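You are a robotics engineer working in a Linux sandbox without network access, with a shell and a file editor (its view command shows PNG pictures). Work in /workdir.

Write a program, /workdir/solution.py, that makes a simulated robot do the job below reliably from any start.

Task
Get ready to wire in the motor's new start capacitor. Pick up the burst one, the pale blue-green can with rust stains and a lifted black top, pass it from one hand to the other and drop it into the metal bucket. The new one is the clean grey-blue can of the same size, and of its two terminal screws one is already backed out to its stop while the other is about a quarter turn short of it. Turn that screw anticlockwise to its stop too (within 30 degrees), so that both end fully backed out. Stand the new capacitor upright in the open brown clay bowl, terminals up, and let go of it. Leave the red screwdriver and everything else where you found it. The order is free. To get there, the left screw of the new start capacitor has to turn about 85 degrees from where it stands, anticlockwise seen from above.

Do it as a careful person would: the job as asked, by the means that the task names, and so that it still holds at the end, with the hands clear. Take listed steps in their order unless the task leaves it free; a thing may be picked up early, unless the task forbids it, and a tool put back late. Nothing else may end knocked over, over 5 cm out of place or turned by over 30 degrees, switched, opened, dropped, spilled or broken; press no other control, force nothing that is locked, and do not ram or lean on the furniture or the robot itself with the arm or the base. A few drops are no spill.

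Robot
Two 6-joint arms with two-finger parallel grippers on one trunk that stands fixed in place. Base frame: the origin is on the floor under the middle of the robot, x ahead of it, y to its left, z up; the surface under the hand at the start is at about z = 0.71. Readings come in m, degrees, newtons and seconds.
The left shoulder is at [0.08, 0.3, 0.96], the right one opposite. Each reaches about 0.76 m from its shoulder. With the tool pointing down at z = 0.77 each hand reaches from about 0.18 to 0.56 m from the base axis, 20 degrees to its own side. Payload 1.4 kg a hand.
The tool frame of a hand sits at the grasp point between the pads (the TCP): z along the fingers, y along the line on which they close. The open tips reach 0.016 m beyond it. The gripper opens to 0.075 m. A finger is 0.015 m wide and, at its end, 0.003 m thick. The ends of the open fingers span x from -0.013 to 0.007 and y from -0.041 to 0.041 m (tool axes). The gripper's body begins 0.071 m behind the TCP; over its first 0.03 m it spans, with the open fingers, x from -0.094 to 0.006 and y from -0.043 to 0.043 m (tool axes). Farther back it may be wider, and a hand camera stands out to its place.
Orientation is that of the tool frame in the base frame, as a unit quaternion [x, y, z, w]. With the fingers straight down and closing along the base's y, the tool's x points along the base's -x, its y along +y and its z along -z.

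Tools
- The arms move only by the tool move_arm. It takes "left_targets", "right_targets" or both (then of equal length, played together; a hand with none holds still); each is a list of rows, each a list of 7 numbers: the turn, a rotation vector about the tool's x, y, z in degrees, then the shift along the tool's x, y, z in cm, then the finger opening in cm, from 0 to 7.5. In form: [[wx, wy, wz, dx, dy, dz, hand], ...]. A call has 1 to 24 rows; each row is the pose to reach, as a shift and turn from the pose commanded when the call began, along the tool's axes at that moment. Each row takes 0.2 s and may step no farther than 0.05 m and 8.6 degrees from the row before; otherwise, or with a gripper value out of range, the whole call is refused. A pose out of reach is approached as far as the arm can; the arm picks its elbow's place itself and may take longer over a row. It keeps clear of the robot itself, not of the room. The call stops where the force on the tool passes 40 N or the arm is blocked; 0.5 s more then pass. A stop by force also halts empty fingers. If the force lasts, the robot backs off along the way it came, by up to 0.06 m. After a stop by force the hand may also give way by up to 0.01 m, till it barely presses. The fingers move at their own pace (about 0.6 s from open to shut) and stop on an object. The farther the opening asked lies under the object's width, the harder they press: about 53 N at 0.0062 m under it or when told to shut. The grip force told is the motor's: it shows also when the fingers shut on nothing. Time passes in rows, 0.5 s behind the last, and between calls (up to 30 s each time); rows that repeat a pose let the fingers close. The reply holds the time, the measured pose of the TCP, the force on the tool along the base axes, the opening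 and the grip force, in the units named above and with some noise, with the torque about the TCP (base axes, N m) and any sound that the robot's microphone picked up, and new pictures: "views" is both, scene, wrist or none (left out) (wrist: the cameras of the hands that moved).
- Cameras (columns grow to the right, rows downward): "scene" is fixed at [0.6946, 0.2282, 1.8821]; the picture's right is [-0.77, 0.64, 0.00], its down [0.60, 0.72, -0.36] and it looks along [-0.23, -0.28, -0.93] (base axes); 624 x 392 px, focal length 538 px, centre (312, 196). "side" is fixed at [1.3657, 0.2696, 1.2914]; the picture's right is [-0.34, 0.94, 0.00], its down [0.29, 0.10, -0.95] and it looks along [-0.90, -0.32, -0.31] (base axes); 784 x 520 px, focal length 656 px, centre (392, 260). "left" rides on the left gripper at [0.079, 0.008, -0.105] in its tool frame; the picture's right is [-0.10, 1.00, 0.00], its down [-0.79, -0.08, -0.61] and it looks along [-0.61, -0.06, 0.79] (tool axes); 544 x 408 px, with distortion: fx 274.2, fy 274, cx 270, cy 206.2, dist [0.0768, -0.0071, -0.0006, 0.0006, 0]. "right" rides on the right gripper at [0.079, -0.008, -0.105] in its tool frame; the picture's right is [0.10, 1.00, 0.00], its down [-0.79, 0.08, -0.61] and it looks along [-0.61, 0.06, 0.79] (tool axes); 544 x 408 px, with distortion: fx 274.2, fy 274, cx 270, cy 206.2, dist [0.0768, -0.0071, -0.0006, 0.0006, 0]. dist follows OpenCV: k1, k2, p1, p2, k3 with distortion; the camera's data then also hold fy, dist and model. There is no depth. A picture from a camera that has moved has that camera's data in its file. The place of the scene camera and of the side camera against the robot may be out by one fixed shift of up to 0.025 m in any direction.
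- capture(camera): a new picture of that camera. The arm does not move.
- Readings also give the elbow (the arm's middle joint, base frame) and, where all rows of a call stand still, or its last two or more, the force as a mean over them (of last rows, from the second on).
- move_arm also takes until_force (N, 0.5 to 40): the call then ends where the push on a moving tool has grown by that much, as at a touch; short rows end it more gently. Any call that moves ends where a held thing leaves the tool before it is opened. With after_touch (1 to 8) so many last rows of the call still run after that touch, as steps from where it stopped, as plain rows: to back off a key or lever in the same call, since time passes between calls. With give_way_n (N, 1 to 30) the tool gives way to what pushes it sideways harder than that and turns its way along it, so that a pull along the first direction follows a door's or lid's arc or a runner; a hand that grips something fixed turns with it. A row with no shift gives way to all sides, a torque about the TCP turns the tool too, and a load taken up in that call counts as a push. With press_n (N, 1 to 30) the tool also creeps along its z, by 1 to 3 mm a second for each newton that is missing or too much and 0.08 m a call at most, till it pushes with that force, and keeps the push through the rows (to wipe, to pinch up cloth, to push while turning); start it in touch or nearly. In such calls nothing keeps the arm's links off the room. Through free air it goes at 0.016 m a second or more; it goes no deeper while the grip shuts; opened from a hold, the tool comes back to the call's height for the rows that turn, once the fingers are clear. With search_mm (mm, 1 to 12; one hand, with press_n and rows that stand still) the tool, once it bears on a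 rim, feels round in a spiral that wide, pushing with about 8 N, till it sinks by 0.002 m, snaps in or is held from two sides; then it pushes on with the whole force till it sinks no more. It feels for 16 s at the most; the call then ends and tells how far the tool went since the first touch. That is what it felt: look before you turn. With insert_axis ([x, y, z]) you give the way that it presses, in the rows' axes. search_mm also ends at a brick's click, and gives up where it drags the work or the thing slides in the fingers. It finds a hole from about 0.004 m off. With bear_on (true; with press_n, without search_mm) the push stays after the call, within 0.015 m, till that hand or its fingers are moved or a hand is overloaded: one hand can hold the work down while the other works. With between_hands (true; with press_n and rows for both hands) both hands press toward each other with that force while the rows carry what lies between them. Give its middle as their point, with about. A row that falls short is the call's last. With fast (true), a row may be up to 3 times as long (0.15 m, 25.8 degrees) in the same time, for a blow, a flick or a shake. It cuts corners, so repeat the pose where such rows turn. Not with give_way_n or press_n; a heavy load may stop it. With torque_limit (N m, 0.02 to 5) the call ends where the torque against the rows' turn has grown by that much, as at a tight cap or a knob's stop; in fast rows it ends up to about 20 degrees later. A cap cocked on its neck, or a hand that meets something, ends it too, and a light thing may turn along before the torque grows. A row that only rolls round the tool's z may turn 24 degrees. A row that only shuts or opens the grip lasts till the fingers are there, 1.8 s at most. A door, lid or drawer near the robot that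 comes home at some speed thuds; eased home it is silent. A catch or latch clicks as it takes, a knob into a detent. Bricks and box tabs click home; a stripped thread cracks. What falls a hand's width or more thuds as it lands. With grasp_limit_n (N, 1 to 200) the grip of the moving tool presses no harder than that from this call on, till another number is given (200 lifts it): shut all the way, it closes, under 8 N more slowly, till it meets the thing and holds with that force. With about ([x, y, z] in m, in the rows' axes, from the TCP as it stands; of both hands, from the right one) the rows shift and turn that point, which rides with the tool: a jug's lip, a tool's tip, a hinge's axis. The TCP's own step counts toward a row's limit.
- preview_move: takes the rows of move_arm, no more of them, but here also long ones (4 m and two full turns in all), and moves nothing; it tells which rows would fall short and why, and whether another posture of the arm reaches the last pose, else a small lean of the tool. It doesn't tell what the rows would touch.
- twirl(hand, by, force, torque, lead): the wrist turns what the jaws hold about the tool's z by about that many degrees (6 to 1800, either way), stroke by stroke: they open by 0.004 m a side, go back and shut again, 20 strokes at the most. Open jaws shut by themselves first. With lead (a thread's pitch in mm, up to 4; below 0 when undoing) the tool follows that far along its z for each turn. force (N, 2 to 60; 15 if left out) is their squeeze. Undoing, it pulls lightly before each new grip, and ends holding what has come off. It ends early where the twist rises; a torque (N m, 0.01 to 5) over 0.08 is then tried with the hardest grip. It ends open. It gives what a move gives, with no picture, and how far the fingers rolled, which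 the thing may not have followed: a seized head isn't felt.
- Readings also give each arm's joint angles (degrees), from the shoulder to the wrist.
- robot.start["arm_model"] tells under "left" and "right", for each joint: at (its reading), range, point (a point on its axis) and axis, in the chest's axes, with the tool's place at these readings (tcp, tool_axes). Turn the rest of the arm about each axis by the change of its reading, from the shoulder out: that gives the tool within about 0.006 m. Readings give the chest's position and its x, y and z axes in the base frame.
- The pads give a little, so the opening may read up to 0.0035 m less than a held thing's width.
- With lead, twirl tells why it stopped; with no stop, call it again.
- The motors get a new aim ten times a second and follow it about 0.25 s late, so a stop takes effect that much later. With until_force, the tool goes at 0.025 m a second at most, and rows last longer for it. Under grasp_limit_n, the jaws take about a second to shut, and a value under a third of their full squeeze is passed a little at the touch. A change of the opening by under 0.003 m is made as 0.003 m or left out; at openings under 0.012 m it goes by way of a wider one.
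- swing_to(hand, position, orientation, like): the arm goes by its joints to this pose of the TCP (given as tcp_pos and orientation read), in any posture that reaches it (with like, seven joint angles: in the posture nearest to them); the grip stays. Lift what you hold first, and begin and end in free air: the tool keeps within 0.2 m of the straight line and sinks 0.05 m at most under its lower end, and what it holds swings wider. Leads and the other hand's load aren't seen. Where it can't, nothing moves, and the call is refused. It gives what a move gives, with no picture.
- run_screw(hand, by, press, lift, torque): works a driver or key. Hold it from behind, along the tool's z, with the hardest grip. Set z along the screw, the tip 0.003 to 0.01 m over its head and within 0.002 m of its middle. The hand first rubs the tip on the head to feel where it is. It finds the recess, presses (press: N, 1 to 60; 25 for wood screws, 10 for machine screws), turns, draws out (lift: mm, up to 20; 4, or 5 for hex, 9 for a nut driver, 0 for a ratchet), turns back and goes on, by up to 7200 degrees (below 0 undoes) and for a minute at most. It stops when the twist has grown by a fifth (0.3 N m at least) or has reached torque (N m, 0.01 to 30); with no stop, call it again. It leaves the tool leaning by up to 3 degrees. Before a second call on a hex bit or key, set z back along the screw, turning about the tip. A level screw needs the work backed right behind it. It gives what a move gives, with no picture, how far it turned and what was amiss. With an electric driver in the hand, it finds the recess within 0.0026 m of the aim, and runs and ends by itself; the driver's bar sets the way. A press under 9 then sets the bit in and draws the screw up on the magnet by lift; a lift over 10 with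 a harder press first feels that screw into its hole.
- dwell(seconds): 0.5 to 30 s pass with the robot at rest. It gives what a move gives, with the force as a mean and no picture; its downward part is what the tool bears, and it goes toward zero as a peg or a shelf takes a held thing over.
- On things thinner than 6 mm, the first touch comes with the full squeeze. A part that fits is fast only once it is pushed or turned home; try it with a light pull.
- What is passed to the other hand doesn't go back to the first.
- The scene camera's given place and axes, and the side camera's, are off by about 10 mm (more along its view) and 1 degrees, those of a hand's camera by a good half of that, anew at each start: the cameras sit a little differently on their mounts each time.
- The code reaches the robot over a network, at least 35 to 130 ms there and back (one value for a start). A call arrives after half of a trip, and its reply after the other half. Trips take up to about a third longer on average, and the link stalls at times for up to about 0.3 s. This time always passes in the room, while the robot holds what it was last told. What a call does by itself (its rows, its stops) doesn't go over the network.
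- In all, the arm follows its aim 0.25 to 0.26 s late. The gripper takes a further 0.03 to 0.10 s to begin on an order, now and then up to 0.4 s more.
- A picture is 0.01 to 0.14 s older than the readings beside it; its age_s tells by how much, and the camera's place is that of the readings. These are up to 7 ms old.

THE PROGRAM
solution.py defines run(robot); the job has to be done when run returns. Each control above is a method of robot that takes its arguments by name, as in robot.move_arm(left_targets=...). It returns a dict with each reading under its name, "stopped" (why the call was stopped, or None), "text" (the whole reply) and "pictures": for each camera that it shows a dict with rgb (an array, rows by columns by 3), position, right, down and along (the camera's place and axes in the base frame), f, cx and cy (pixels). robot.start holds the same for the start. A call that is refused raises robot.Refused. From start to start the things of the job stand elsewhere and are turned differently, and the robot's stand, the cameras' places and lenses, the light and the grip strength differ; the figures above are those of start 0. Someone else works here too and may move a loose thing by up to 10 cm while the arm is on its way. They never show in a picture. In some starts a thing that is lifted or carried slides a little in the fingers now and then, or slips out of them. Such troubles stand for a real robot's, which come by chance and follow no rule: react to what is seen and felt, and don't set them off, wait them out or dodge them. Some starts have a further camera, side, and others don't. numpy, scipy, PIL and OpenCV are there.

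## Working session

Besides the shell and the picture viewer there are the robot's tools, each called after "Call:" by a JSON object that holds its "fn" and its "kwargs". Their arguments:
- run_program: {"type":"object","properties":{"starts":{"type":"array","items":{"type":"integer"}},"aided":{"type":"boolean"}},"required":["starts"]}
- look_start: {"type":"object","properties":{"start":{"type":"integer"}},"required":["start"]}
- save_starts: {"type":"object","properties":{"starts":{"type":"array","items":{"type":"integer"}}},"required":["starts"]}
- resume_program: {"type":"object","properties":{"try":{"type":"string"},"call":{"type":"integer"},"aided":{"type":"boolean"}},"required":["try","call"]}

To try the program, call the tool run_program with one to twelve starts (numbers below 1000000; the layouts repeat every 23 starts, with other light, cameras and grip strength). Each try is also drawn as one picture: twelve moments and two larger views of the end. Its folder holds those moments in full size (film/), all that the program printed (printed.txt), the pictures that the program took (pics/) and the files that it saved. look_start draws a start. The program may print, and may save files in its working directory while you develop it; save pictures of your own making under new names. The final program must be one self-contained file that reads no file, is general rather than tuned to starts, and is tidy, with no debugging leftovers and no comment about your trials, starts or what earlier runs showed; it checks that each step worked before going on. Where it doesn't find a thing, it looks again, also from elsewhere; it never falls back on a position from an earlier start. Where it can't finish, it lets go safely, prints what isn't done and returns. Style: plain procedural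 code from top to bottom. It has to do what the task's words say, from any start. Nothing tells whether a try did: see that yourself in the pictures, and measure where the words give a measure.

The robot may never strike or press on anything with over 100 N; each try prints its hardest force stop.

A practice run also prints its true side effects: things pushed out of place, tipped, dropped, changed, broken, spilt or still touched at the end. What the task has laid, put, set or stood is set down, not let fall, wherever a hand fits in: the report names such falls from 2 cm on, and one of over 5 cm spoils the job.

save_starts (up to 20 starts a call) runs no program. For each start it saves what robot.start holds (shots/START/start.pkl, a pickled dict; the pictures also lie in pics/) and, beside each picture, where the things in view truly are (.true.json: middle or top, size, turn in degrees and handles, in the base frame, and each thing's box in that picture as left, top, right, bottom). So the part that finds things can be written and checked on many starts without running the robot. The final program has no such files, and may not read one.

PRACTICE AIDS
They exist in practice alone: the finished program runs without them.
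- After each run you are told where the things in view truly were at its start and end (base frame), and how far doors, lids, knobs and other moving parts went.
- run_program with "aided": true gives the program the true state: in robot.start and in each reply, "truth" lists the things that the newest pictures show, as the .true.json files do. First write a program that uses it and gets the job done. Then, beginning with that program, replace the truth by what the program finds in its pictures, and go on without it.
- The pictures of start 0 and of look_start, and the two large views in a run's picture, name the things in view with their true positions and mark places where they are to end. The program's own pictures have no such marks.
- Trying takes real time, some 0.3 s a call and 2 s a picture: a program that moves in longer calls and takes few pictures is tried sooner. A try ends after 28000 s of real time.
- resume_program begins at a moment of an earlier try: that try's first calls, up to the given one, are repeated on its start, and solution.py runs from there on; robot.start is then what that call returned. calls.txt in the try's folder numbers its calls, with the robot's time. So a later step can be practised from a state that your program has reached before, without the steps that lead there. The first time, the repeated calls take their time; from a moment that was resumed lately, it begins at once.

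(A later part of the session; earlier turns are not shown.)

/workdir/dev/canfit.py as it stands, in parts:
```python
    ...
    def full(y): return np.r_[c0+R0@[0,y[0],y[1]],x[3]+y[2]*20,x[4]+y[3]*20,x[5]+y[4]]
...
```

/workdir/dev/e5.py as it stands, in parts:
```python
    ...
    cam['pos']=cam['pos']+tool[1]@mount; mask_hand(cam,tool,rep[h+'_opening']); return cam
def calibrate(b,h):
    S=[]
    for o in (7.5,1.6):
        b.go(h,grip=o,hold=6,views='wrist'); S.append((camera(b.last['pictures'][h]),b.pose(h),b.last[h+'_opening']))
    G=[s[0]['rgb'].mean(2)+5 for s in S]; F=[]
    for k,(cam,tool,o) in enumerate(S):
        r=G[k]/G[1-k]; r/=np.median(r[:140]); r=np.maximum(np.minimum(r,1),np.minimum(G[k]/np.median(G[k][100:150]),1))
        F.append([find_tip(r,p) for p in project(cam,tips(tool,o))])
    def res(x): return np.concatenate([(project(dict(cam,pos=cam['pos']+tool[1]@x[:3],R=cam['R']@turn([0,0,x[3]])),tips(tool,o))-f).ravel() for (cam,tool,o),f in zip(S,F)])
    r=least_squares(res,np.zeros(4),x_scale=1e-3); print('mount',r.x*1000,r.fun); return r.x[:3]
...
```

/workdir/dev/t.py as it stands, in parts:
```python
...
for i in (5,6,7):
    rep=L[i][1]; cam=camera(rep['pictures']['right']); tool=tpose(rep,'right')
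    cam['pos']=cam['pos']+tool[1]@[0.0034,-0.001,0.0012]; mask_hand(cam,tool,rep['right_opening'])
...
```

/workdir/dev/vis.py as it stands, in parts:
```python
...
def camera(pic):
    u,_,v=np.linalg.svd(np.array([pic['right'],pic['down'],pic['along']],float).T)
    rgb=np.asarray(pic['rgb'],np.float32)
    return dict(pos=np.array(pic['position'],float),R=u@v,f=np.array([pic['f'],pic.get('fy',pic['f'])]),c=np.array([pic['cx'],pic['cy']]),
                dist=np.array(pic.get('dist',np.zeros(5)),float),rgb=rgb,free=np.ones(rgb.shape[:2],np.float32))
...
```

View /workdir/dev/m1.png

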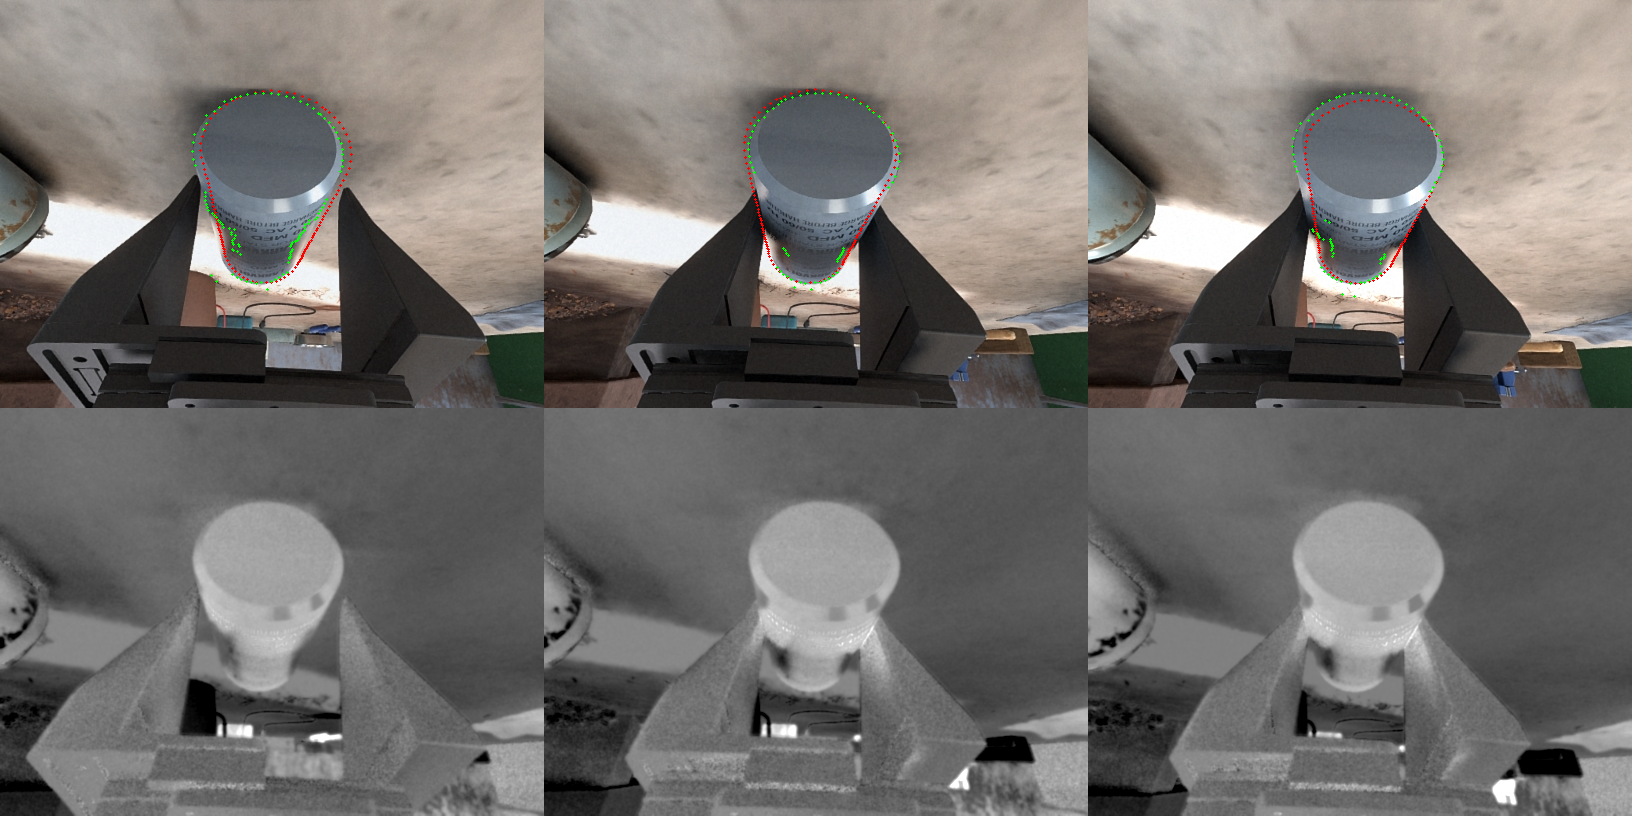

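```bash
mkdir -p /workdir/dev/src; cd /workdir; cat > dev/src/a.py <<'E'
"""Bin the burst capacitor, back out the new one's left screw and stand the new one in the bowl.

Lengths are in metres and angles in degrees; poses are 4x4 matrices in the base frame.
A can's frame sits in the middle of its body: x towards the terminals, z through the label.
The dict `job` holds the robot, what it was last told and where things were last seen.
A step that fails one of its checks raises RuntimeError and is begun again.
"""

import base64
import itertools
import zlib

import cv2
import numpy as np
from numpy.linalg import inv, norm
from scipy.optimize import least_squares
from scipy.spatial.transform import Rotation

UP = np.array([0.0, 0.0, 1.0])
TABLE = 0.71
HANDS = ("left", "right")

# The things of the job.
CAN_RADIUS = 0.025
CAN_HALF = 0.0495
CAN_PROFILE = [(-CAN_HALF, 0.022), (-0.0465, 0.025), (0.0465, 0.025), (CAN_HALF, 0.0225)]
LEFT_SCREW = np.array([0.064, 0.0095, 0.004])  # top of its head, in the can's frame
RIMS = {"bowl": (TABLE + 0.076, (0.054, 0.061)), "bucket": (TABLE + 0.258, (0.131, 0.139))}
BOWL_DEPTH = 0.066

# One of the two like blocks of print on the new can: 96 x 76 cells of 0.5 mm, two bits of ink each.
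LABEL = (
@LABEL@
)
LABEL_CELL = 0.0005
LABEL_ARC = 0.0201  # radians round the can for each cell
LABEL_START = -0.043

# The hand, in its tool frame; a finger's y counts from its pad.
OPEN = 0.075
FINGERTIP = np.array([0.0065, 0.0015, 0.0155])
FINGER = np.array([
    [0.007, 0.0, 0.016], [-0.005, 0.003, 0.016], [0.007, 0.008, -0.006], [-0.03, 0.0, -0.015],
    [0.004, 0.02, -0.035], [0.003, 0.031, -0.06], [0.003, 0.0, -0.06], [-0.09, 0.0, -0.055],
    [-0.09, 0.02, -0.06]])
PALM = np.array([
    [0.006, 0.05, -0.1], [-0.094, 0.05, -0.1], [0.04, 0.005, -0.122], [0.068, 0.02, -0.112],
    [0.088, 0.02, -0.098], [0.098, 0.02, -0.118], [-0.02, 0.025, -0.18], [-0.07, 0.025, -0.18]])
WRIST = np.array([-0.0445, 0.0, -0.1666])
JOINTS = [0, 1, 3, 4, 5, 6]

# Places that suit the arms: where they wait, where the screw is turned, where the hands meet.
PARKING = {"left": ([0.24, 0.46, 1.06], 45, 25), "right": ([0.30, -0.42, 0.90], -25, 0)}
WORK_SPOT = np.array([0.385, -0.19, TABLE + CAN_RADIUS])
WORK_YAW = 15
MEETINGS = [([0.40, -0.17, 0.815], 40), ([0.37, -0.20, 0.815], 50)]

# The bench as a grid, for looking at pictures from above.
CELL = 0.004
GRID = np.stack(np.meshgrid(np.arange(0.16, 1.0, CELL), np.arange(-0.62, 0.68, CELL),
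                            indexing="ij"), -1)


# ---------------------------------------------------------------- geometry

def unit(vector):
    return vector / (norm(vector, axis=-1, keepdims=True) + 1e-12)


def shifted(vector):
    pose = np.eye(4)
    pose[:3, 3] = vector
    return pose


def turned(vector):
    pose = np.eye(4)
    pose[:3, :3] = cv2.Rodrigues(np.radians(np.array(vector, float)))[0]
    return pose


def frame(position, axes):
    """The pose with these x, y and z axes, made exactly square."""
    u, _, v = np.linalg.svd(np.array(axes, float).T)
    pose = shifted(position)
    pose[:3, :3] = u @ v
    return pose


def frame_along(position, x, roughly_z):
    y = unit(np.cross(roughly_z, x))
    return frame(position, [unit(x), y, np.cross(unit(x), y)])


def place(pose):
    return pose[:3, 3]


def apply(pose, points):
    return points @ pose[:3, :3].T + place(pose)


def turn_between(a, b):
    """The rotation vector from a to b, in a's axes."""
    return np.degrees(Rotation.from_matrix(a[:3, :3].T @ b[:3, :3]).as_rotvec())


def turn_onto(a, b):
    """The least turn that lays direction a along direction b."""
    return turned(unit(np.cross(a, b)) * np.degrees(np.arctan2(norm(np.cross(a, b)), a @ b)))


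def heading(vector):
    return np.degrees(np.arctan2(vector[1], vector[0]))


def wrapped(angle):
    return (angle + 180) % 360 - 180


def pointing(position, yaw, pitch):
    """A tool pose: fingers down, leaning by pitch towards the heading yaw, camera behind."""
    return shifted(position) @ turned(UP * yaw) @ turned([0, 180 - pitch, 0])


def lifted(pose, height):
    return shifted(UP * height) @ pose


def backed(tool, distance):
    return tool @ shifted([0, 0, -distance])


def circle(radius, count):
    """Points round the z axis."""
    angles = np.linspace(0, 2 * np.pi, count, endpoint=False)
    return radius * np.c_[np.cos(angles), np.sin(angles), np.zeros(count)]


def can_points(count):
    return np.concatenate([circle(r, count)[:, ::-1] + [x, 0, 0] for x, r in CAN_PROFILE])


def both_sides(points, opening=0.0):
    points = points + [0, opening / 2, 0]
    return np.array([points * [1, -1, 1], points])


# ---------------------------------------------------------------- the arms' reach

def arm_model(start, hand):
    model = start["arm_model"][hand]
    chest = frame(start["chest position"], start["chest axes"])
    limits = np.array(model["range"], float)[JOINTS] + [3, -3]
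    limits[2, 0] = max(limits[2, 0], 22)  # keep the elbow a little bent
    return {"at": np.array(model["at"])[JOINTS], "limits": limits,
            "points": apply(chest, np.array(model["point"])[JOINTS]),
            "axes": unit(np.array(model["axis"])[JOINTS]) @ chest[:3, :3].T,
            "tool": chest @ frame(model["tcp"], model["tool_axes"])}


def forward(arm, joints):
    """The tool's pose and each joint's point and axis at these angles."""
    pose, points, axes = np.eye(4), [], []
    for point, axis, angle in zip(arm["points"], arm["axes"], joints - arm["at"]):
        points.append(apply(pose, point))
        axes.append(pose[:3, :3] @ axis)
        turn = turned(axis * angle)
        turn[:3, 3] = point - turn[:3, :3] @ point
        pose = pose @ turn
    return pose @ arm["tool"], np.array(points), np.array(axes)


def inverse(arm, tool):
    """The joint angles that reach this pose, or None."""
    base, (low, high) = arm["points"][0], arm["limits"].T
    swing = heading(apply(tool, WRIST) - base) - heading(apply(arm["tool"], WRIST) - base)
    joints = np.array([arm["at"][0] + swing * arm["axes"][0, 2], 40, 90, 0, 90, 0])
    for _ in range(25):
        now, points, axes = forward(arm, joints)
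        miss = np.r_[apply(tool, WRIST) - apply(now, WRIST),
                     0.1 * now[:3, :3] @ np.radians(turn_between(now, tool))]
        if norm(miss) < 1e-4:
            return joints if low[5] < joints[5] < high[5] else None
        rates = np.c_[np.cross(axes, apply(now, WRIST) - points), 0.1 * axes]
        step = np.degrees(np.linalg.solve(rates @ rates.T + 1e-6 * np.eye(6), rates @ miss))
        joints = wrapped(joints + np.clip(step, -40, 40))
        joints[:5] = np.clip(joints[:5], low[:5], high[:5])
    return None


def outwards(job, hand, point):
    """The level direction from the hand's shoulder to a point."""
    return unit((point - job["arm"][hand]["points"][0]) * [1, 1, 0])


def clearance(job, hand, joints, opening, load=None, target=None):
    """The room to spare between the arm, with its load, and everything but its target."""
    tool, links, _ = forward(job["arm"][hand], joints)
    points = np.r_[both_sides(FINGER, opening).reshape(-1, 3), both_sides(PALM).reshape(-1, 3)]
    if load is not None:
        points = np.r_[points, apply(load, np.r_[can_points(8), [[0.072, 0, 0]]])]
    links = np.linspace(links[2:5], links[3:6], 5).reshape(-1, 3)
    girth = np.r_[np.zeros(len(points)), np.full(len(links), 0.04)]
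    points = np.r_[apply(tool, points), links]
    gaps = [points[:, 2] - TABLE - 0.003]
    for name, pose in job["seen"].items():
        if name == target:
            continue
        local = apply(inv(pose), points)
        if name in RIMS:
            side = norm(local[:, :2], axis=1) - RIMS[name][1][1] - 0.1 * np.minimum(local[:, 2], 0)
            gaps.append(np.maximum(side, local[:, 2]) - (0.025 if name == "bucket" else 0.005))
        else:
            local[:, 0] -= np.clip(local[:, 0], -0.04, 0.05)
            gaps.append(norm(local, axis=1) - CAN_RADIUS - 0.006)
    return (np.array(gaps) - girth).min()


def reachable(job, hand, tools, opening=OPEN, target=None):
    for tool in tools:
        joints = inverse(job["arm"][hand], tool)
        if joints is None or clearance(job, hand, joints, opening, target=target) < 0:
            return False
    return True


def first_reachable(job, hand, tools, purpose):
    for tool in tools:
        if reachable(job, hand, [tool]):
            return tool
    raise RuntimeError(f"the {hand} hand can't get to where it would {purpose}")


# ---------------------------------------------------------------- moving

def tool_pose(job, hand):
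    reply = job["reply"]
    axes = Rotation.from_quat(reply[hand + "_orientation"]).as_matrix().T
    return frame(reply[hand + "_tcp_pos"], axes)


def joint_angles(job, hand):
    return np.array(job["reply"][hand + "_joint angles"])[JOINTS]


def opening_of(job, hand):
    return job["reply"][hand + "_opening"]


def follow(job, hand, path, step=0.04, turn=8, rest=1, **options):
    """Play straight lines through the poses of path. Tells whether an asked-for touch ended it."""
    poses, last = [], job["aim"][hand]
    for target in path:
        shift, spin = place(target) - place(last), turn_between(last, target)
        count = int(max(norm(shift) / step, norm(spin) / turn)) + 1
        poses += [shifted(shift * k / count) @ last @ turned(spin * k / count)
                  for k in range(1, count + 1)]
        last = target
    poses += [last] * rest
    for first in range(0, len(poses), 24):
        aim, part = job["aim"][hand], poses[first:first + 24]
        rows = [np.r_[turn_between(aim, pose), 100 * place(inv(aim) @ pose),
                      100 * job["grip"][hand]].tolist() for pose in part]
        reply = job["reply"] = job["robot"].move_arm(**{hand + "_targets": rows}, **options)
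        job["aim"][hand] = part[-1]
        stopped = reply["stopped"]
        if stopped and "until_force" in options and "as was asked" in stopped:
            job["aim"][hand] = lifted(aim, place(tool_pose(job, hand))[2] - place(aim)[2])
            return True
        if stopped or "out of reach" in reply["text"]:
            job["aim"][hand] = tool_pose(job, hand)
        if stopped:
            raise RuntimeError(stopped)
    return False


def reach(job, hand, goal, step=0.02, tolerance=0.002):
    """Go straight to goal, then make up for the soft joints until the readings agree."""
    follow(job, hand, [goal], step)
    for _ in range(3):
        miss = place(goal) - place(tool_pose(job, hand))
        if norm(miss) < tolerance:
            return
        if norm(miss) > 0.035:
            break
        follow(job, hand, [shifted(miss) @ job["aim"][hand]], step, rest=2)
    if norm(place(goal) - place(tool_pose(job, hand))) > 0.01:
        raise RuntimeError(f"the {hand} hand was held back on its way")


def rise(job, hand, height, step=0.02):
    """Lift the hand straight up from where it is, as far as the arm allows."""
    now = tool_pose(job, hand)
    for part in (1, 0.8, 0.6, 0.4, 0.2):
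        goal = lifted(job["aim"][hand], place(now)[2] - place(job["aim"][hand])[2] + height * part)
        if inverse(job["arm"][hand], goal) is not None:
            follow(job, hand, [goal], step)
            return


def joint_path(corners):
    path = []
    for a, b in zip(corners, corners[1:]):
        path += list(np.linspace(a, b, int(np.abs(b - a).max() / 5) + 2)[1:])
    return path


def travel(job, hand, goal):
    """Go to goal by the joints, over the shortest of some routes that clears everything."""
    arm, load = job["arm"][hand], job["held"][hand]
    start, end = joint_angles(job, hand), inverse(arm, goal)
    if end is None:
        raise RuntimeError(f"a pose is out of the {hand} arm's reach")

    def room(joints):
        return clearance(job, hand, joints, job["grip"][hand], load)

    def ways_up(joints):
        tool = forward(arm, joints)[0]
        ways = [inverse(arm, lifted(tool, height)) for height in (0.05, 0.12, 0.25)]
        ways += [np.array([joints[0], -5, 100, 10, 90, joints[5]])]
        return [[]] + [[way] for way in ways if way is not None]

    routes = [joint_path([start, *a, *b, end]) for a in ways_up(start) for b in ways_up(end)]
    needed = min(0.02, room(start) - 0.002, room(end) - 0.002)
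    for route in sorted(routes, key=len):
        if all(room(joints) > needed for joints in route):
            follow(job, hand, [forward(arm, joints)[0] for joints in route[:-1]] + [goal])
            return
    raise RuntimeError(f"no clear way for the {hand} arm")


def park(job, hand):
    spot = pointing(*PARKING[hand])
    if norm(place(spot) - place(job["aim"][hand])) > 0.01:
        travel(job, hand, spot)


def set_grip(job, hand, opening, force=200):
    job["grip"][hand] = opening
    follow(job, hand, [], rest=6, grasp_limit_n=force)
    return opening_of(job, hand)


def holds_can(job, hand):
    return job["grip"][hand] == 0 and 0.043 < opening_of(job, hand) < 0.055


def let_go(job, hand):
    job["held"][hand] = None
    if set_grip(job, hand, OPEN) < 0.065:
        raise RuntimeError(f"the {hand} hand didn't open")


def lower(job, hand, height):
    """Lower the held can until it bears on something, which is expected at this tool height."""
    for _ in range(5):
        before = place(tool_pose(job, hand))[2]
        drop = max(before - height, 0) + 0.025
        touched = follow(job, hand, [lifted(job["aim"][hand], -drop)], 0.004, until_force=6)
        after = place(tool_pose(job, hand))[2]
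        if after < height + 0.008 and (touched or before - after < 0.004):
            return
        if before - after < 0.002 or after < height - 0.015:
            break
    raise RuntimeError("the can didn't come to rest at the height that it should")
E
cat > dev/src/b.py <<'E'


# ---------------------------------------------------------------- cameras

def camera_pose(picture):
    return frame(picture["position"], [picture["right"], picture["down"], picture["along"]])


def project(cam, points):
    local = apply(inv(cam["pose"]), points)
    x, y = np.moveaxis(np.clip(local[..., :2] / np.maximum(local[..., 2:], 1e-3), -2, 2), -1, 0)
    k1, k2, p1, p2, k3 = cam["distortion"]
    r = x * x + y * y
    gain = 1 + r * (k1 + r * (k2 + r * k3))
    return cam["centre"] + cam["focal"] * np.stack(
        [x * gain + 2 * p1 * x * y + p2 * (r + 2 * x * x),
         y * gain + 2 * p2 * x * y + p1 * (r + 2 * y * y)], -1)


def sample(image, pixels):
    pixels = pixels.astype(np.float32)
    return cv2.remap(image, pixels[..., 0], pixels[..., 1], cv2.INTER_LINEAR, borderValue=0)


def visible(cam, pixels):
    return sample(cam["clear"], pixels) > 0.99


def cover(cam, points, margin, value=0):
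    """Mark the part of the picture that these points span as hidden."""
    hull = cv2.convexHull(project(cam, points).round().astype(np.int32))
    cv2.fillConvexPoly(cam["clear"], hull, value)
    cv2.polylines(cam["clear"], [hull], True, value, 2 * int(margin) + 1)


def view(job, name):
    """A new picture with its corrected camera, and the robot's own parts marked as hidden."""
    picture = job["robot"].capture(camera=name)["pictures"][name]
    rgb = np.asarray(picture["rgb"], np.float32)
    cam = {"pose": camera_pose(picture), "rgb": rgb, "log": np.log(rgb + 12),
           "clear": np.ones(rgb.shape[:2], np.float32),
           "focal": np.array([picture["f"], picture.get("fy", picture["f"])]),
           "centre": np.array([picture["cx"], picture["cy"]]),
           "distortion": picture.get("dist", np.zeros(5))}
    if name in HANDS:
        tool = cam["tool"] = cam["pose"] @ inv(job["mount"][name])
        cam["pose"] = shifted(tool[:3, :3] @ job["offset"][name]) @ cam["pose"]
        for finger in both_sides(FINGER, opening_of(job, name)):
            cover(cam, apply(tool, finger), 4)
        cam["clear"][int(project(cam, apply(tool, np.array([0.006, 0, -0.06])))[1]):] = 0
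        return cam
    cam["pose"] = shifted(job["offset"][name]) @ cam["pose"]
    scale = cam["focal"][0] / (place(cam["pose"])[2] - 1.0)
    for hand in HANDS:
        tool, links, _ = forward(job["arm"][hand], joint_angles(job, hand))
        for k in range(1, 5):
            cover(cam, links[k:k + 2], 0.05 * scale)
        for part in (both_sides(FINGER, opening_of(job, hand)), both_sides(PALM)):
            cover(cam, apply(tool, part.reshape(-1, 3)), 0.008 * scale)
        if job["held"][hand] is not None:
            cover(cam, apply(tool @ job["held"][hand], can_points(8)), 0.005 * scale)
    return cam


def find_fingertip(shade, pixel):
    """The topmost point of the dark finger near this pixel."""
    zoom = 4
    x, y = np.round(pixel).astype(int) - [28, 36]
    window = cv2.resize(shade[y:y + 80, x:x + 56], None, fx=zoom, fy=zoom,
                        interpolation=cv2.INTER_CUBIC)
    dark = window <= (1 + np.percentile(window, 3)) / 2
    _, parts, sizes, _ = cv2.connectedComponentsWithStats(dark.astype(np.uint8))
    rows, columns = np.nonzero(parts == sizes[1:, cv2.CC_STAT_AREA].argmax() + 1)
    top = rows < rows.min() + 2 * zoom
    return np.array([x, y]) + (np.array([columns[top].mean(), rows[top].mean()]) + 0.5) / zoom - 0.5


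def calibrate(job, hand, tool):
    """Find where the hand's camera really sits, from the fingertips at two openings."""
    for sideways in (0, -0.03, 0.03, -0.06):
        travel(job, hand, shifted([abs(sideways), sideways, 0]) @ tool)
        shots = []
        for opening in (0.016, OPEN):
            tips = both_sides(FINGERTIP, set_grip(job, hand, opening))
            cam = view(job, hand)
            shots.append((cam, apply(cam["tool"], tips), cam["rgb"].mean(2) + 5))
        found = []
        for (cam, tips, grey), (_, _, other) in zip(shots, shots[::-1]):
            change = grey / other / np.median((grey / other)[:140])
            shade = np.minimum(np.maximum(change, grey / np.median(grey[100:150])), 1)
            found.append([find_fingertip(shade, pixel) for pixel in project(cam, tips)])

        def miss(x):
            return np.ravel([project(dict(cam, pose=shifted(cam["tool"][:3, :3] @ x[:3] / 1000)
                                          @ cam["pose"] @ turned(UP * x[3])), tips) - pixels
                             for (cam, tips, _), pixels in zip(shots, found)])

        fit = least_squares(miss, np.zeros(4))
        trace("calibrate", hand, fit.x, fit.fun)
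        if np.abs(fit.fun).max() < 1.2 and norm(fit.x[:3]) < 35:
            job["offset"][hand] = job["offset"][hand] + fit.x[:3] / 1000
            return
    raise RuntimeError(f"the {hand} camera can't make out its fingertips")


# ---------------------------------------------------------------- fitting shapes to pictures

def vertex(before, at, after):
    """Where the parabola through three samples peaks, from the middle one."""
    return np.clip(0.5 * (before - after) / np.minimum(before - 2 * at + after, -1e-6), -1, 1)


def normals(pixels):
    along = unit(np.roll(pixels, -1, 0) - np.roll(pixels, 1, 0))
    return np.c_[along[:, 1], -along[:, 0]]


def find_edges(cam, pixels, across, span, blue, contrast):
    """The best edge within span pixels across each point: its place, if found, if in sight.

    An edge scores by how much bluer its inside is and by its plain contrast, with these weights.
    """
    steps = np.arange(-span - 2, span + 2.1, 0.5)
    lines = pixels[:, None] + steps[:, None] * across[:, None]
    along = across[:, None, ::-1] * [1, -1]
    colours = sum(sample(cam["log"], lines + k * along) for k in (-1.5, -0.5, 0.5, 1.5)) / 4
    colours = (colours[:, :-2] + colours[:, 1:-1] + colours[:, 2:]) / 3
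    change = colours[:, :-4] - colours[:, 4:]
    clear = visible(cam, lines)
    score = blue * (change[..., 2] - change[..., 0]) + contrast * np.minimum(norm(change, axis=2), 1)
    score *= clear[:, :-6] & clear[:, 6:]
    best = (score * np.exp(-0.2 * (steps[3:-3] / span) ** 2)).argmax(1).clip(1, score.shape[1] - 2)
    before, at, after = (score[np.arange(len(best)), best + k] for k in (-1, 0, 1))
    offset = steps[best + 3] + 0.5 * vertex(before, at, after)
    in_sight = clear[:, np.abs(steps) < 2.6].all(1)
    return pixels + offset[:, None] * across, in_sight & (at > 0.04), in_sight


def adjust(cam, pose, points, pixels, across, slack):
    """Move the pose so that its points fall on the pixels, measured along across."""
    def moved(x):
        return shifted(x[:3] / 100) @ pose @ turned(x[3:] * 6)

    def miss(x):
        return ((project(cam, apply(moved(x), points)) - pixels) * across).sum(1)

    x = np.zeros(6)
    rates = np.array([miss(probe / 100) - miss(x) for probe in np.eye(6)]).T * 100
    for _ in range(8):
        off = miss(x)
        weighted = rates.T / (slack ** 2 + off ** 2)
        x -= np.linalg.solve(weighted @ rates + np.eye(6), weighted @ off + x)
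    return moved(x), np.abs(miss(x))


def can_outline(cam, can):
    """Points of the can that lie on its outline, their pixels and the outward directions."""
    points = can_points(72)
    local = apply(inv(cam["pose"]) @ can, points)
    flat = local[:, :2] / np.maximum(local[:, 2:], 1e-3)
    hull = cv2.convexHull(flat.astype(np.float32), returnPoints=False)[:, 0]
    corners = points[np.r_[hull, hull[0]]]
    way = np.r_[0, np.cumsum(norm(np.diff(corners, axis=0), axis=1))]
    even = np.linspace(0, way[-1], 120, endpoint=False)
    points = np.stack([np.interp(even, way, corners[:, k]) for k in range(3)], 1)
    pixels = project(cam, apply(can, points))
    return points, pixels, normals(pixels)


def fit_outline(cam, can, spans):
    """Fit the can to its outline. Gives its pose and the share of the outline that agrees."""
    for span in spans:
        points, pixels, across = can_outline(cam, can)
        edges, found, in_sight = find_edges(cam, pixels, across, span, 1, 0.12 if span < 8 else 0)
        if found.sum() < 20:
            return can, 0
        can, miss = adjust(cam, can, points[found], edges[found], across[found], max(span / 4, 0.7))
    return can, (miss < 1.2).sum() / max(in_sight.sum(), 50)


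def fit_rim(cam, pose, radii):
    """Fit a rim's two edges. Gives its pose and the share of them that agrees."""
    points = np.concatenate([circle(radius, 60) for radius in radii])
    for span in (3, 3, 2, 2):
        pixels = project(cam, apply(pose, points))
        across = np.r_[normals(pixels[:60]), normals(pixels[60:])]
        edges, found, in_sight = find_edges(cam, pixels, across, span, 0, 0.6)
        if found.sum() < 30:
            return pose, 0
        pose, miss = adjust(cam, pose, points[found], edges[found], across[found], 0.7)
    return pose, (miss < 0.8).sum() / max(in_sight.sum(), 80)


def label_ink():
    """The whole label, unrolled: rows run round the can, columns along it."""
    packed = np.frombuffer(zlib.decompress(base64.b85decode(LABEL)), np.uint8)
    block = ((packed[:, None] >> np.array([6, 4, 2, 0])) & 3).reshape(96, 76).astype(np.float32)
    first, second, upper = (np.pad(block / 3, ((0, 0), (k, 78 - k))) for k in (0, 1, 78))
    return cv2.GaussianBlur((first + second) / 2 + upper, (0, 0), 0.7)


def label_point(row, column):
    angle, x = np.broadcast_arrays((row - 47.5) * LABEL_ARC, LABEL_START + LABEL_CELL * column)
    return np.stack([x, CAN_RADIUS * np.sin(angle), CAN_RADIUS * np.cos(angle)], -1)


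def unroll(cam, can, rows, columns):
    """The ink seen on the can's side, over the label and so many cells beyond; where it's seen."""
    points = label_point(np.arange(-rows, 96 + rows)[:, None], np.arange(-columns, 154 + columns))
    pixels = project(cam, apply(can, points))
    eye = place(inv(can) @ cam["pose"])
    facing = (unit(points * [0, 1, 1]) * unit(eye - points)).sum(-1)
    seen = (facing > 0.3) & visible(cam, pixels) & (np.abs(points[..., 0] + 0.0035) < 0.042)
    grey = sample(cam["rgb"], pixels)[..., 1]
    paper = cv2.morphologyEx(cv2.blur(grey, (2, 2)), cv2.MORPH_CLOSE, np.ones((1, 23)))
    return np.clip(1 - grey / (cv2.blur(paper, (15, 1)) + 5), 0, 1) * seen, seen


def match_label(cam, can, label):
    """Look for the label all round the can. Gives the best likeness and the pose that it means."""
    rows, columns = 157, 24
    ink, seen = unroll(cam, can, rows, columns)
    ink, label = cv2.GaussianBlur(ink, (0, 0), 1.3) * seen, cv2.GaussianBlur(label, (0, 0), 1.3)
    seen, ones = seen.astype(np.float32), np.ones_like(label)

    def sums(a, b):
        return cv2.matchTemplate(a, b, cv2.TM_CCORR)

    count, a, b = sums(seen, ones) + 1, sums(ink, ones), sums(seen, label)
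    spread = (sums(ink * ink, ones) - a * a / count) * (sums(seen, label * label) - b * b / count)
    likeness = (sums(ink, label) - a * b / count) / np.sqrt(np.maximum(spread, 1))
    likeness *= np.sqrt(np.clip(count / 4000, 0, 1))
    row, column = np.unravel_index(likeness.argmax(), likeness.shape)
    return likeness[row, column], (can @ shifted([(column - columns) * LABEL_CELL, 0, 0])
                                   @ turned([np.degrees((rows - row) * LABEL_ARC), 0, 0]))


def label_marks(cam, can, label, span):
    """Points of the label and the pixels where the print round them is found."""
    ink, seen = unroll(cam, can, span, span)
    points, found, size = [], [], 24
    for row, column in itertools.product(range(0, 73, 12), range(0, 131, 13)):
        patch = label[row:row + size, column:column + size]
        if patch.std() < 0.06 or seen[row + span:, column + span:][:size, :size].mean() < 0.99:
            continue
        window = ink[row:row + size + 2 * span, column:column + size + 2 * span]
        score = cv2.matchTemplate(window, patch, cv2.TM_CCOEFF_NORMED)
        i, j = np.unravel_index(score.argmax(), score.shape)
        if score[i, j] > 0.55 and 0 < i < 2 * span and 0 < j < 2 * span:
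            middle = np.array([row, column]) + (size - 1) / 2
            off = [i + vertex(*score[i - 1:i + 2, j]), j + vertex(*score[i, j - 1:j + 2])]
            points.append(label_point(*middle))
            found.append(label_point(*(middle + off - span)))
    return np.reshape(points, (-1, 3)), project(cam, apply(can, np.reshape(found, (-1, 3))))


def read_label(cam, can):
    """The new can's exact pose from its label, either way round, or None if it doesn't show."""
    label = label_ink()
    likeness, can = max((match_label(cam, can @ turned(UP * flip), label) for flip in (0, 180)),
                        key=lambda match: match[0])
    if likeness < 0.55:
        trace("label unlike", likeness)
        return None
    for span in (6, 4, 3):
        marks, pixels = label_marks(cam, can, label, span)
        if len(marks) < 8:
            trace("label few marks", likeness, len(marks))
            return None
        points, outline, across = can_outline(cam, can)
        edges, found, _ = find_edges(cam, outline, across, 3, 1, 0.12)
        can, miss = adjust(cam, can, np.r_[marks, marks, points[found]],
                           np.r_[pixels, pixels, edges[found]],
                           np.r_[np.repeat(np.eye(2), len(marks), 0), 0.3 * across[found]], 0.3)
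    trace("label", likeness, len(marks), np.median(miss[:2 * len(marks)]))
    return can if np.median(miss[:2 * len(marks)]) < 0.35 else None


def ends_of(cam, can):
    """The can's pose with its label out of sight: the end with the black top shows the way."""
    eye = place(cam["pose"]) - place(can)
    axis = can[:3, 0] * np.sign(can[:3, 0] @ eye)
    can = frame_along(place(can), axis, -eye)
    end = circle(0.012, 16)[:, ::-1] + [CAN_HALF, 0, 0]
    side = np.linspace([-0.03, 0, -CAN_RADIUS], [0.04, 0, -CAN_RADIUS], 16)
    end, side = np.median(sample(cam["rgb"], project(cam, apply(can, np.array([end, side])))), (1, 2))
    trace("ends", end, side)
    return can if end < 0.45 * side else can @ turned(UP * 180)


def slot_angle(cam, can):
    """How far the left screw's slot is from lying along the can, and how clearly it shows."""
    angles = np.arange(-90, 90, 5)
    strip = np.stack(np.meshgrid(np.linspace(-0.0024, 0.0024, 9), np.arange(-8, 9) * 0.0003, [0]),
                     -1)[:, :, 0]
    depths = []
    for angle in angles:
        points = apply(can @ shifted(LEFT_SCREW) @ turned(UP * angle), strip)
        grey = sample(cam["log"], project(cam, points)).mean(2)
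        depths.append(np.percentile((grey[:-8] + grey[8:]) / 2 - grey[4:-4], 30, axis=1).max())
    return angles[np.argmax(depths)], max(depths)


# ---------------------------------------------------------------- finding things

def from_above(cam, height):
    pixels = project(cam, np.dstack([GRID, np.full(GRID.shape[:2], height)]))
    return sample(cam["log"], pixels), visible(cam, pixels)


def filtered(image, kernel):
    return cv2.filter2D(image.astype(np.float32), -1, kernel.astype(np.float32),
                        borderType=cv2.BORDER_CONSTANT)


def bench_colour(cam):
    colours, seen = from_above(cam, TABLE)
    near = seen & (GRID[..., 0] > 0.28) & (GRID[..., 0] < 0.8) & (np.abs(GRID[..., 1]) < 0.4)
    colours = colours[near & (colours.max(2) < 5.55)]
    if len(colours) < 50:
        return np.median(cam["log"], (0, 1))
    return np.median(colours[colours[:, 1] >= np.median(colours[:, 1])], 0)


def find_rim(cam, name, near=None, within=0.15, lift=0.0):
    """The best circle of the rim's size: how much of it is an edge, and its pose."""
    height, radii = RIMS[name]
    colours, seen = from_above(cam, height + lift)
    seen = cv2.erode(seen.astype(np.float32), np.ones((4, 4)))
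    gx, gy = np.gradient(cv2.GaussianBlur(colours, (0, 0), 0.6), axis=(0, 1))
    weight = seen / ((gx * gx + gy * gy).sum(2) + 0.004)
    cells = int(radii[1] / CELL) + 3
    x, y = np.mgrid[-cells:cells + 1, -cells:cells + 1] * CELL
    ring = sum(np.exp(-0.5 * ((np.hypot(x, y) - radius) / 0.003) ** 2) for radius in radii)
    ring, twice = ring / ring.sum(), 2 * np.arctan2(y, x)
    score = (filtered((gx * gx - gy * gy).sum(2) * weight, ring * np.cos(twice))
             + filtered(2 * (gx * gy).sum(2) * weight, ring * np.sin(twice)))
    score /= np.maximum(filtered(seen, ring), 0.85 if near is None else 0.45)
    if near is not None:
        score *= norm(GRID - place(near)[:2], axis=2) < within
    i, j = np.array(np.unravel_index(score[1:-1, 1:-1].argmax(), np.subtract(score.shape, 2))) + 1
    off = CELL * np.array([vertex(*score[i - 1:i + 2, j]), vertex(*score[i, j - 1:j + 2])])
    return score[i, j], shifted(np.r_[GRID[i, j] + off, height + lift])


def blue_patches(cam, count):
    """The poses of lying cans that would best explain the bluish patches on the bench."""
    colours, seen = from_above(cam, TABLE + 0.032)
    colours = colours - bench_colour(cam)
    blue = (np.clip(colours[..., 2] - colours[..., 0], 0, 0.35)
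            * np.clip((colours[..., 1] + 0.9) / 0.4, 0, 1) * seen)
    x, y = np.mgrid[-22:23, -22:23] * CELL
    yaws, scores = np.arange(0, 180, 15), []
    for yaw in np.radians(yaws):
        u, v = np.abs([x * np.cos(yaw) + y * np.sin(yaw), y * np.cos(yaw) - x * np.sin(yaw)])
        inner = (u < 0.046) & (v < 0.022)
        outer = (u < 0.075) & (v < 0.046) & ((u > 0.058) | (v > 0.03))
        scores.append(filtered(blue, inner / inner.sum() - outer / outer.sum()))
    best, yaw, cans = np.max(scores, 0), yaws[np.argmax(scores, 0)], []
    while len(cans) < count and best.max() > 0.05:
        cell = np.unravel_index(best.argmax(), best.shape)
        cans.append(shifted(np.r_[GRID[cell], TABLE + CAN_RADIUS]) @ turned(UP * yaw[cell]))
        best[norm(GRID - GRID[cell], axis=2) < 0.045] = 0
    return cans


def can_tint(cam, can):
    """How much bluer and how much greener than the bench the can is."""
    facing = frame_along(place(can), can[:3, 0], place(cam["pose"]) - place(can))
    spots = np.stack(np.meshgrid(np.linspace(-0.04, 0.04, 17), np.linspace(-0.015, 0.015, 7), [0.02]),
                     -1)[:, :, 0]
    pixels = project(cam, apply(facing, spots))
    colours = sample(cam["log"], pixels)[visible(cam, pixels)] - bench_colour(cam)
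    if len(colours) < 10:
        return 0.0, 0.0
    blue, green = colours @ [-1, 0, 1], colours @ [-0.5, 1, -0.5]
    paint = blue >= np.median(blue)
    return np.median(blue[paint]), np.median(green[paint])


def upright(position):
    return frame_along(np.r_[position[:2], TABLE + CAN_HALF], UP, [-1, 0, 0])


def identify(job, cam, name, can):
    """The full pose of this fitted can if it is the named one, else None."""
    blue, green = can_tint(cam, can)
    labelled = read_label(cam, can)
    trace("identify", name, blue, green, labelled is not None)
    if labelled is not None:
        return labelled if name == "new" else None
    if blue < 0.08 or (green > 0.022) != (name == "burst"):
        return None
    return ends_of(cam, can)


def measure_can(job, hand, name, guess):
    """The named can's pose as the hand's camera sees it, near the guess or anywhere, or None."""
    cam = view(job, hand)
    if "bowl" in job["seen"]:
        hide_bowl_wall(cam, job["seen"]["bowl"])
    patches = blue_patches(cam, 3)
    for start in [guess] + patches + [upright(place(patch)) for patch in patches]:
        can, share = max((fit_outline(cam, start, spans) for spans in ((6, 3, 2), (20, 12, 6, 3, 2))),
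                         key=lambda fit: fit[1])
        trace("outline", name, place(start), place(can), share)
        if share > 0.6 and -0.01 < place(can)[2] - TABLE < 0.11:
            can = identify(job, cam, name, can)
            if can is not None:
                return can
    return None


def hide_bowl_wall(cam, bowl):
    """Mark the bowl's near wall as hiding what is behind it."""
    clear, (inner, outer) = cam["clear"].copy(), RIMS["bowl"][1]
    if apply(inv(cam["pose"]), place(bowl))[2] > 0.1:
        wall = np.r_[circle(outer, 24), circle(0.045, 24) - UP * (RIMS["bowl"][0] - TABLE)]
        cover(cam, apply(bowl, wall), 0)
        cover(cam, apply(bowl, circle(inner - 0.004, 24)), 0, value=1)
        cam["clear"] *= clear


def measure_held(job, hand):
    """Bring up to date how the can sits between the fingers."""
    if not holds_can(job, hand):
        raise RuntimeError(f"the {hand} hand doesn't hold the can")
    cam = view(job, hand)
    held = job["held"][hand]
    starts = [cam["tool"] @ turned([0, pivot, 0]) @ held for pivot in (0, 12, -12)]
    for start, spans in itertools.product(starts, ((6, 3, 2), (24, 12, 6, 3, 2))):
        can, share = fit_outline(cam, start, spans)
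        labelled = read_label(cam, can) if job["holding"] == "new" else None
        now = inv(cam["tool"]) @ (can if labelled is None else labelled)
        between_pads = abs(place(now)[1]) < 0.005 and abs(now[1, 0]) < 0.12
        trace("held", hand, share, place(now), now[:3, 0], place(held), held[:3, 0])
        if between_pads and now[:3, 0] @ held[:3, 0] > 0.5 and (share > 0.6 or labelled is not None):
            job["held"][hand] = now
            return


def survey_rim(job, name):
    """Find the bowl or the bucket with the scene camera; move the arms aside if they hide it."""
    for aside in (None, "left", "right"):
        if aside:
            park(job, aside)
        score, rim = find_rim(view(job, "scene"), name)
        trace("survey", name, score, place(rim))
        if score > 0.42:
            job["seen"][name] = rim
            return rim
    raise RuntimeError(f"the {name} can't be seen")


def rim_stayed(job, name):
    """Whether the scene camera still shows the rim where it was, with the arm over it."""
    score, rim = find_rim(view(job, "scene"), name, near=job["seen"][name])
    trace("stayed", name, score, place(rim) - place(job["seen"][name]))
    return score > 0.3 and norm((place(rim) - place(job["seen"][name]))[:2]) < 0.012


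def survey_cans(job, name):
    """Where the scene camera sees cans lying, the most like the named one first."""
    cam = view(job, "scene")
    if "bucket" in job["seen"]:
        cover(cam, apply(job["seen"]["bucket"], np.r_[circle(0.145, 24), circle(0.1, 24) - UP * 0.26]), 1)
    ranked = []
    for can in blue_patches(cam, 6):
        share, (blue, green) = fit_outline(cam, can, (3, 2, 2))[1], can_tint(cam, can)
        trace("patch", place(can), share, blue, green)
        if share > 0.7 and blue > 0.12:
            ranked.append((share - 15 * abs(green - (0.036 if name == "burst" else 0.005)), can))
    return [can for _, can in sorted(ranked, key=lambda entry: -entry[0])]
E
```

```text
(no output)
```

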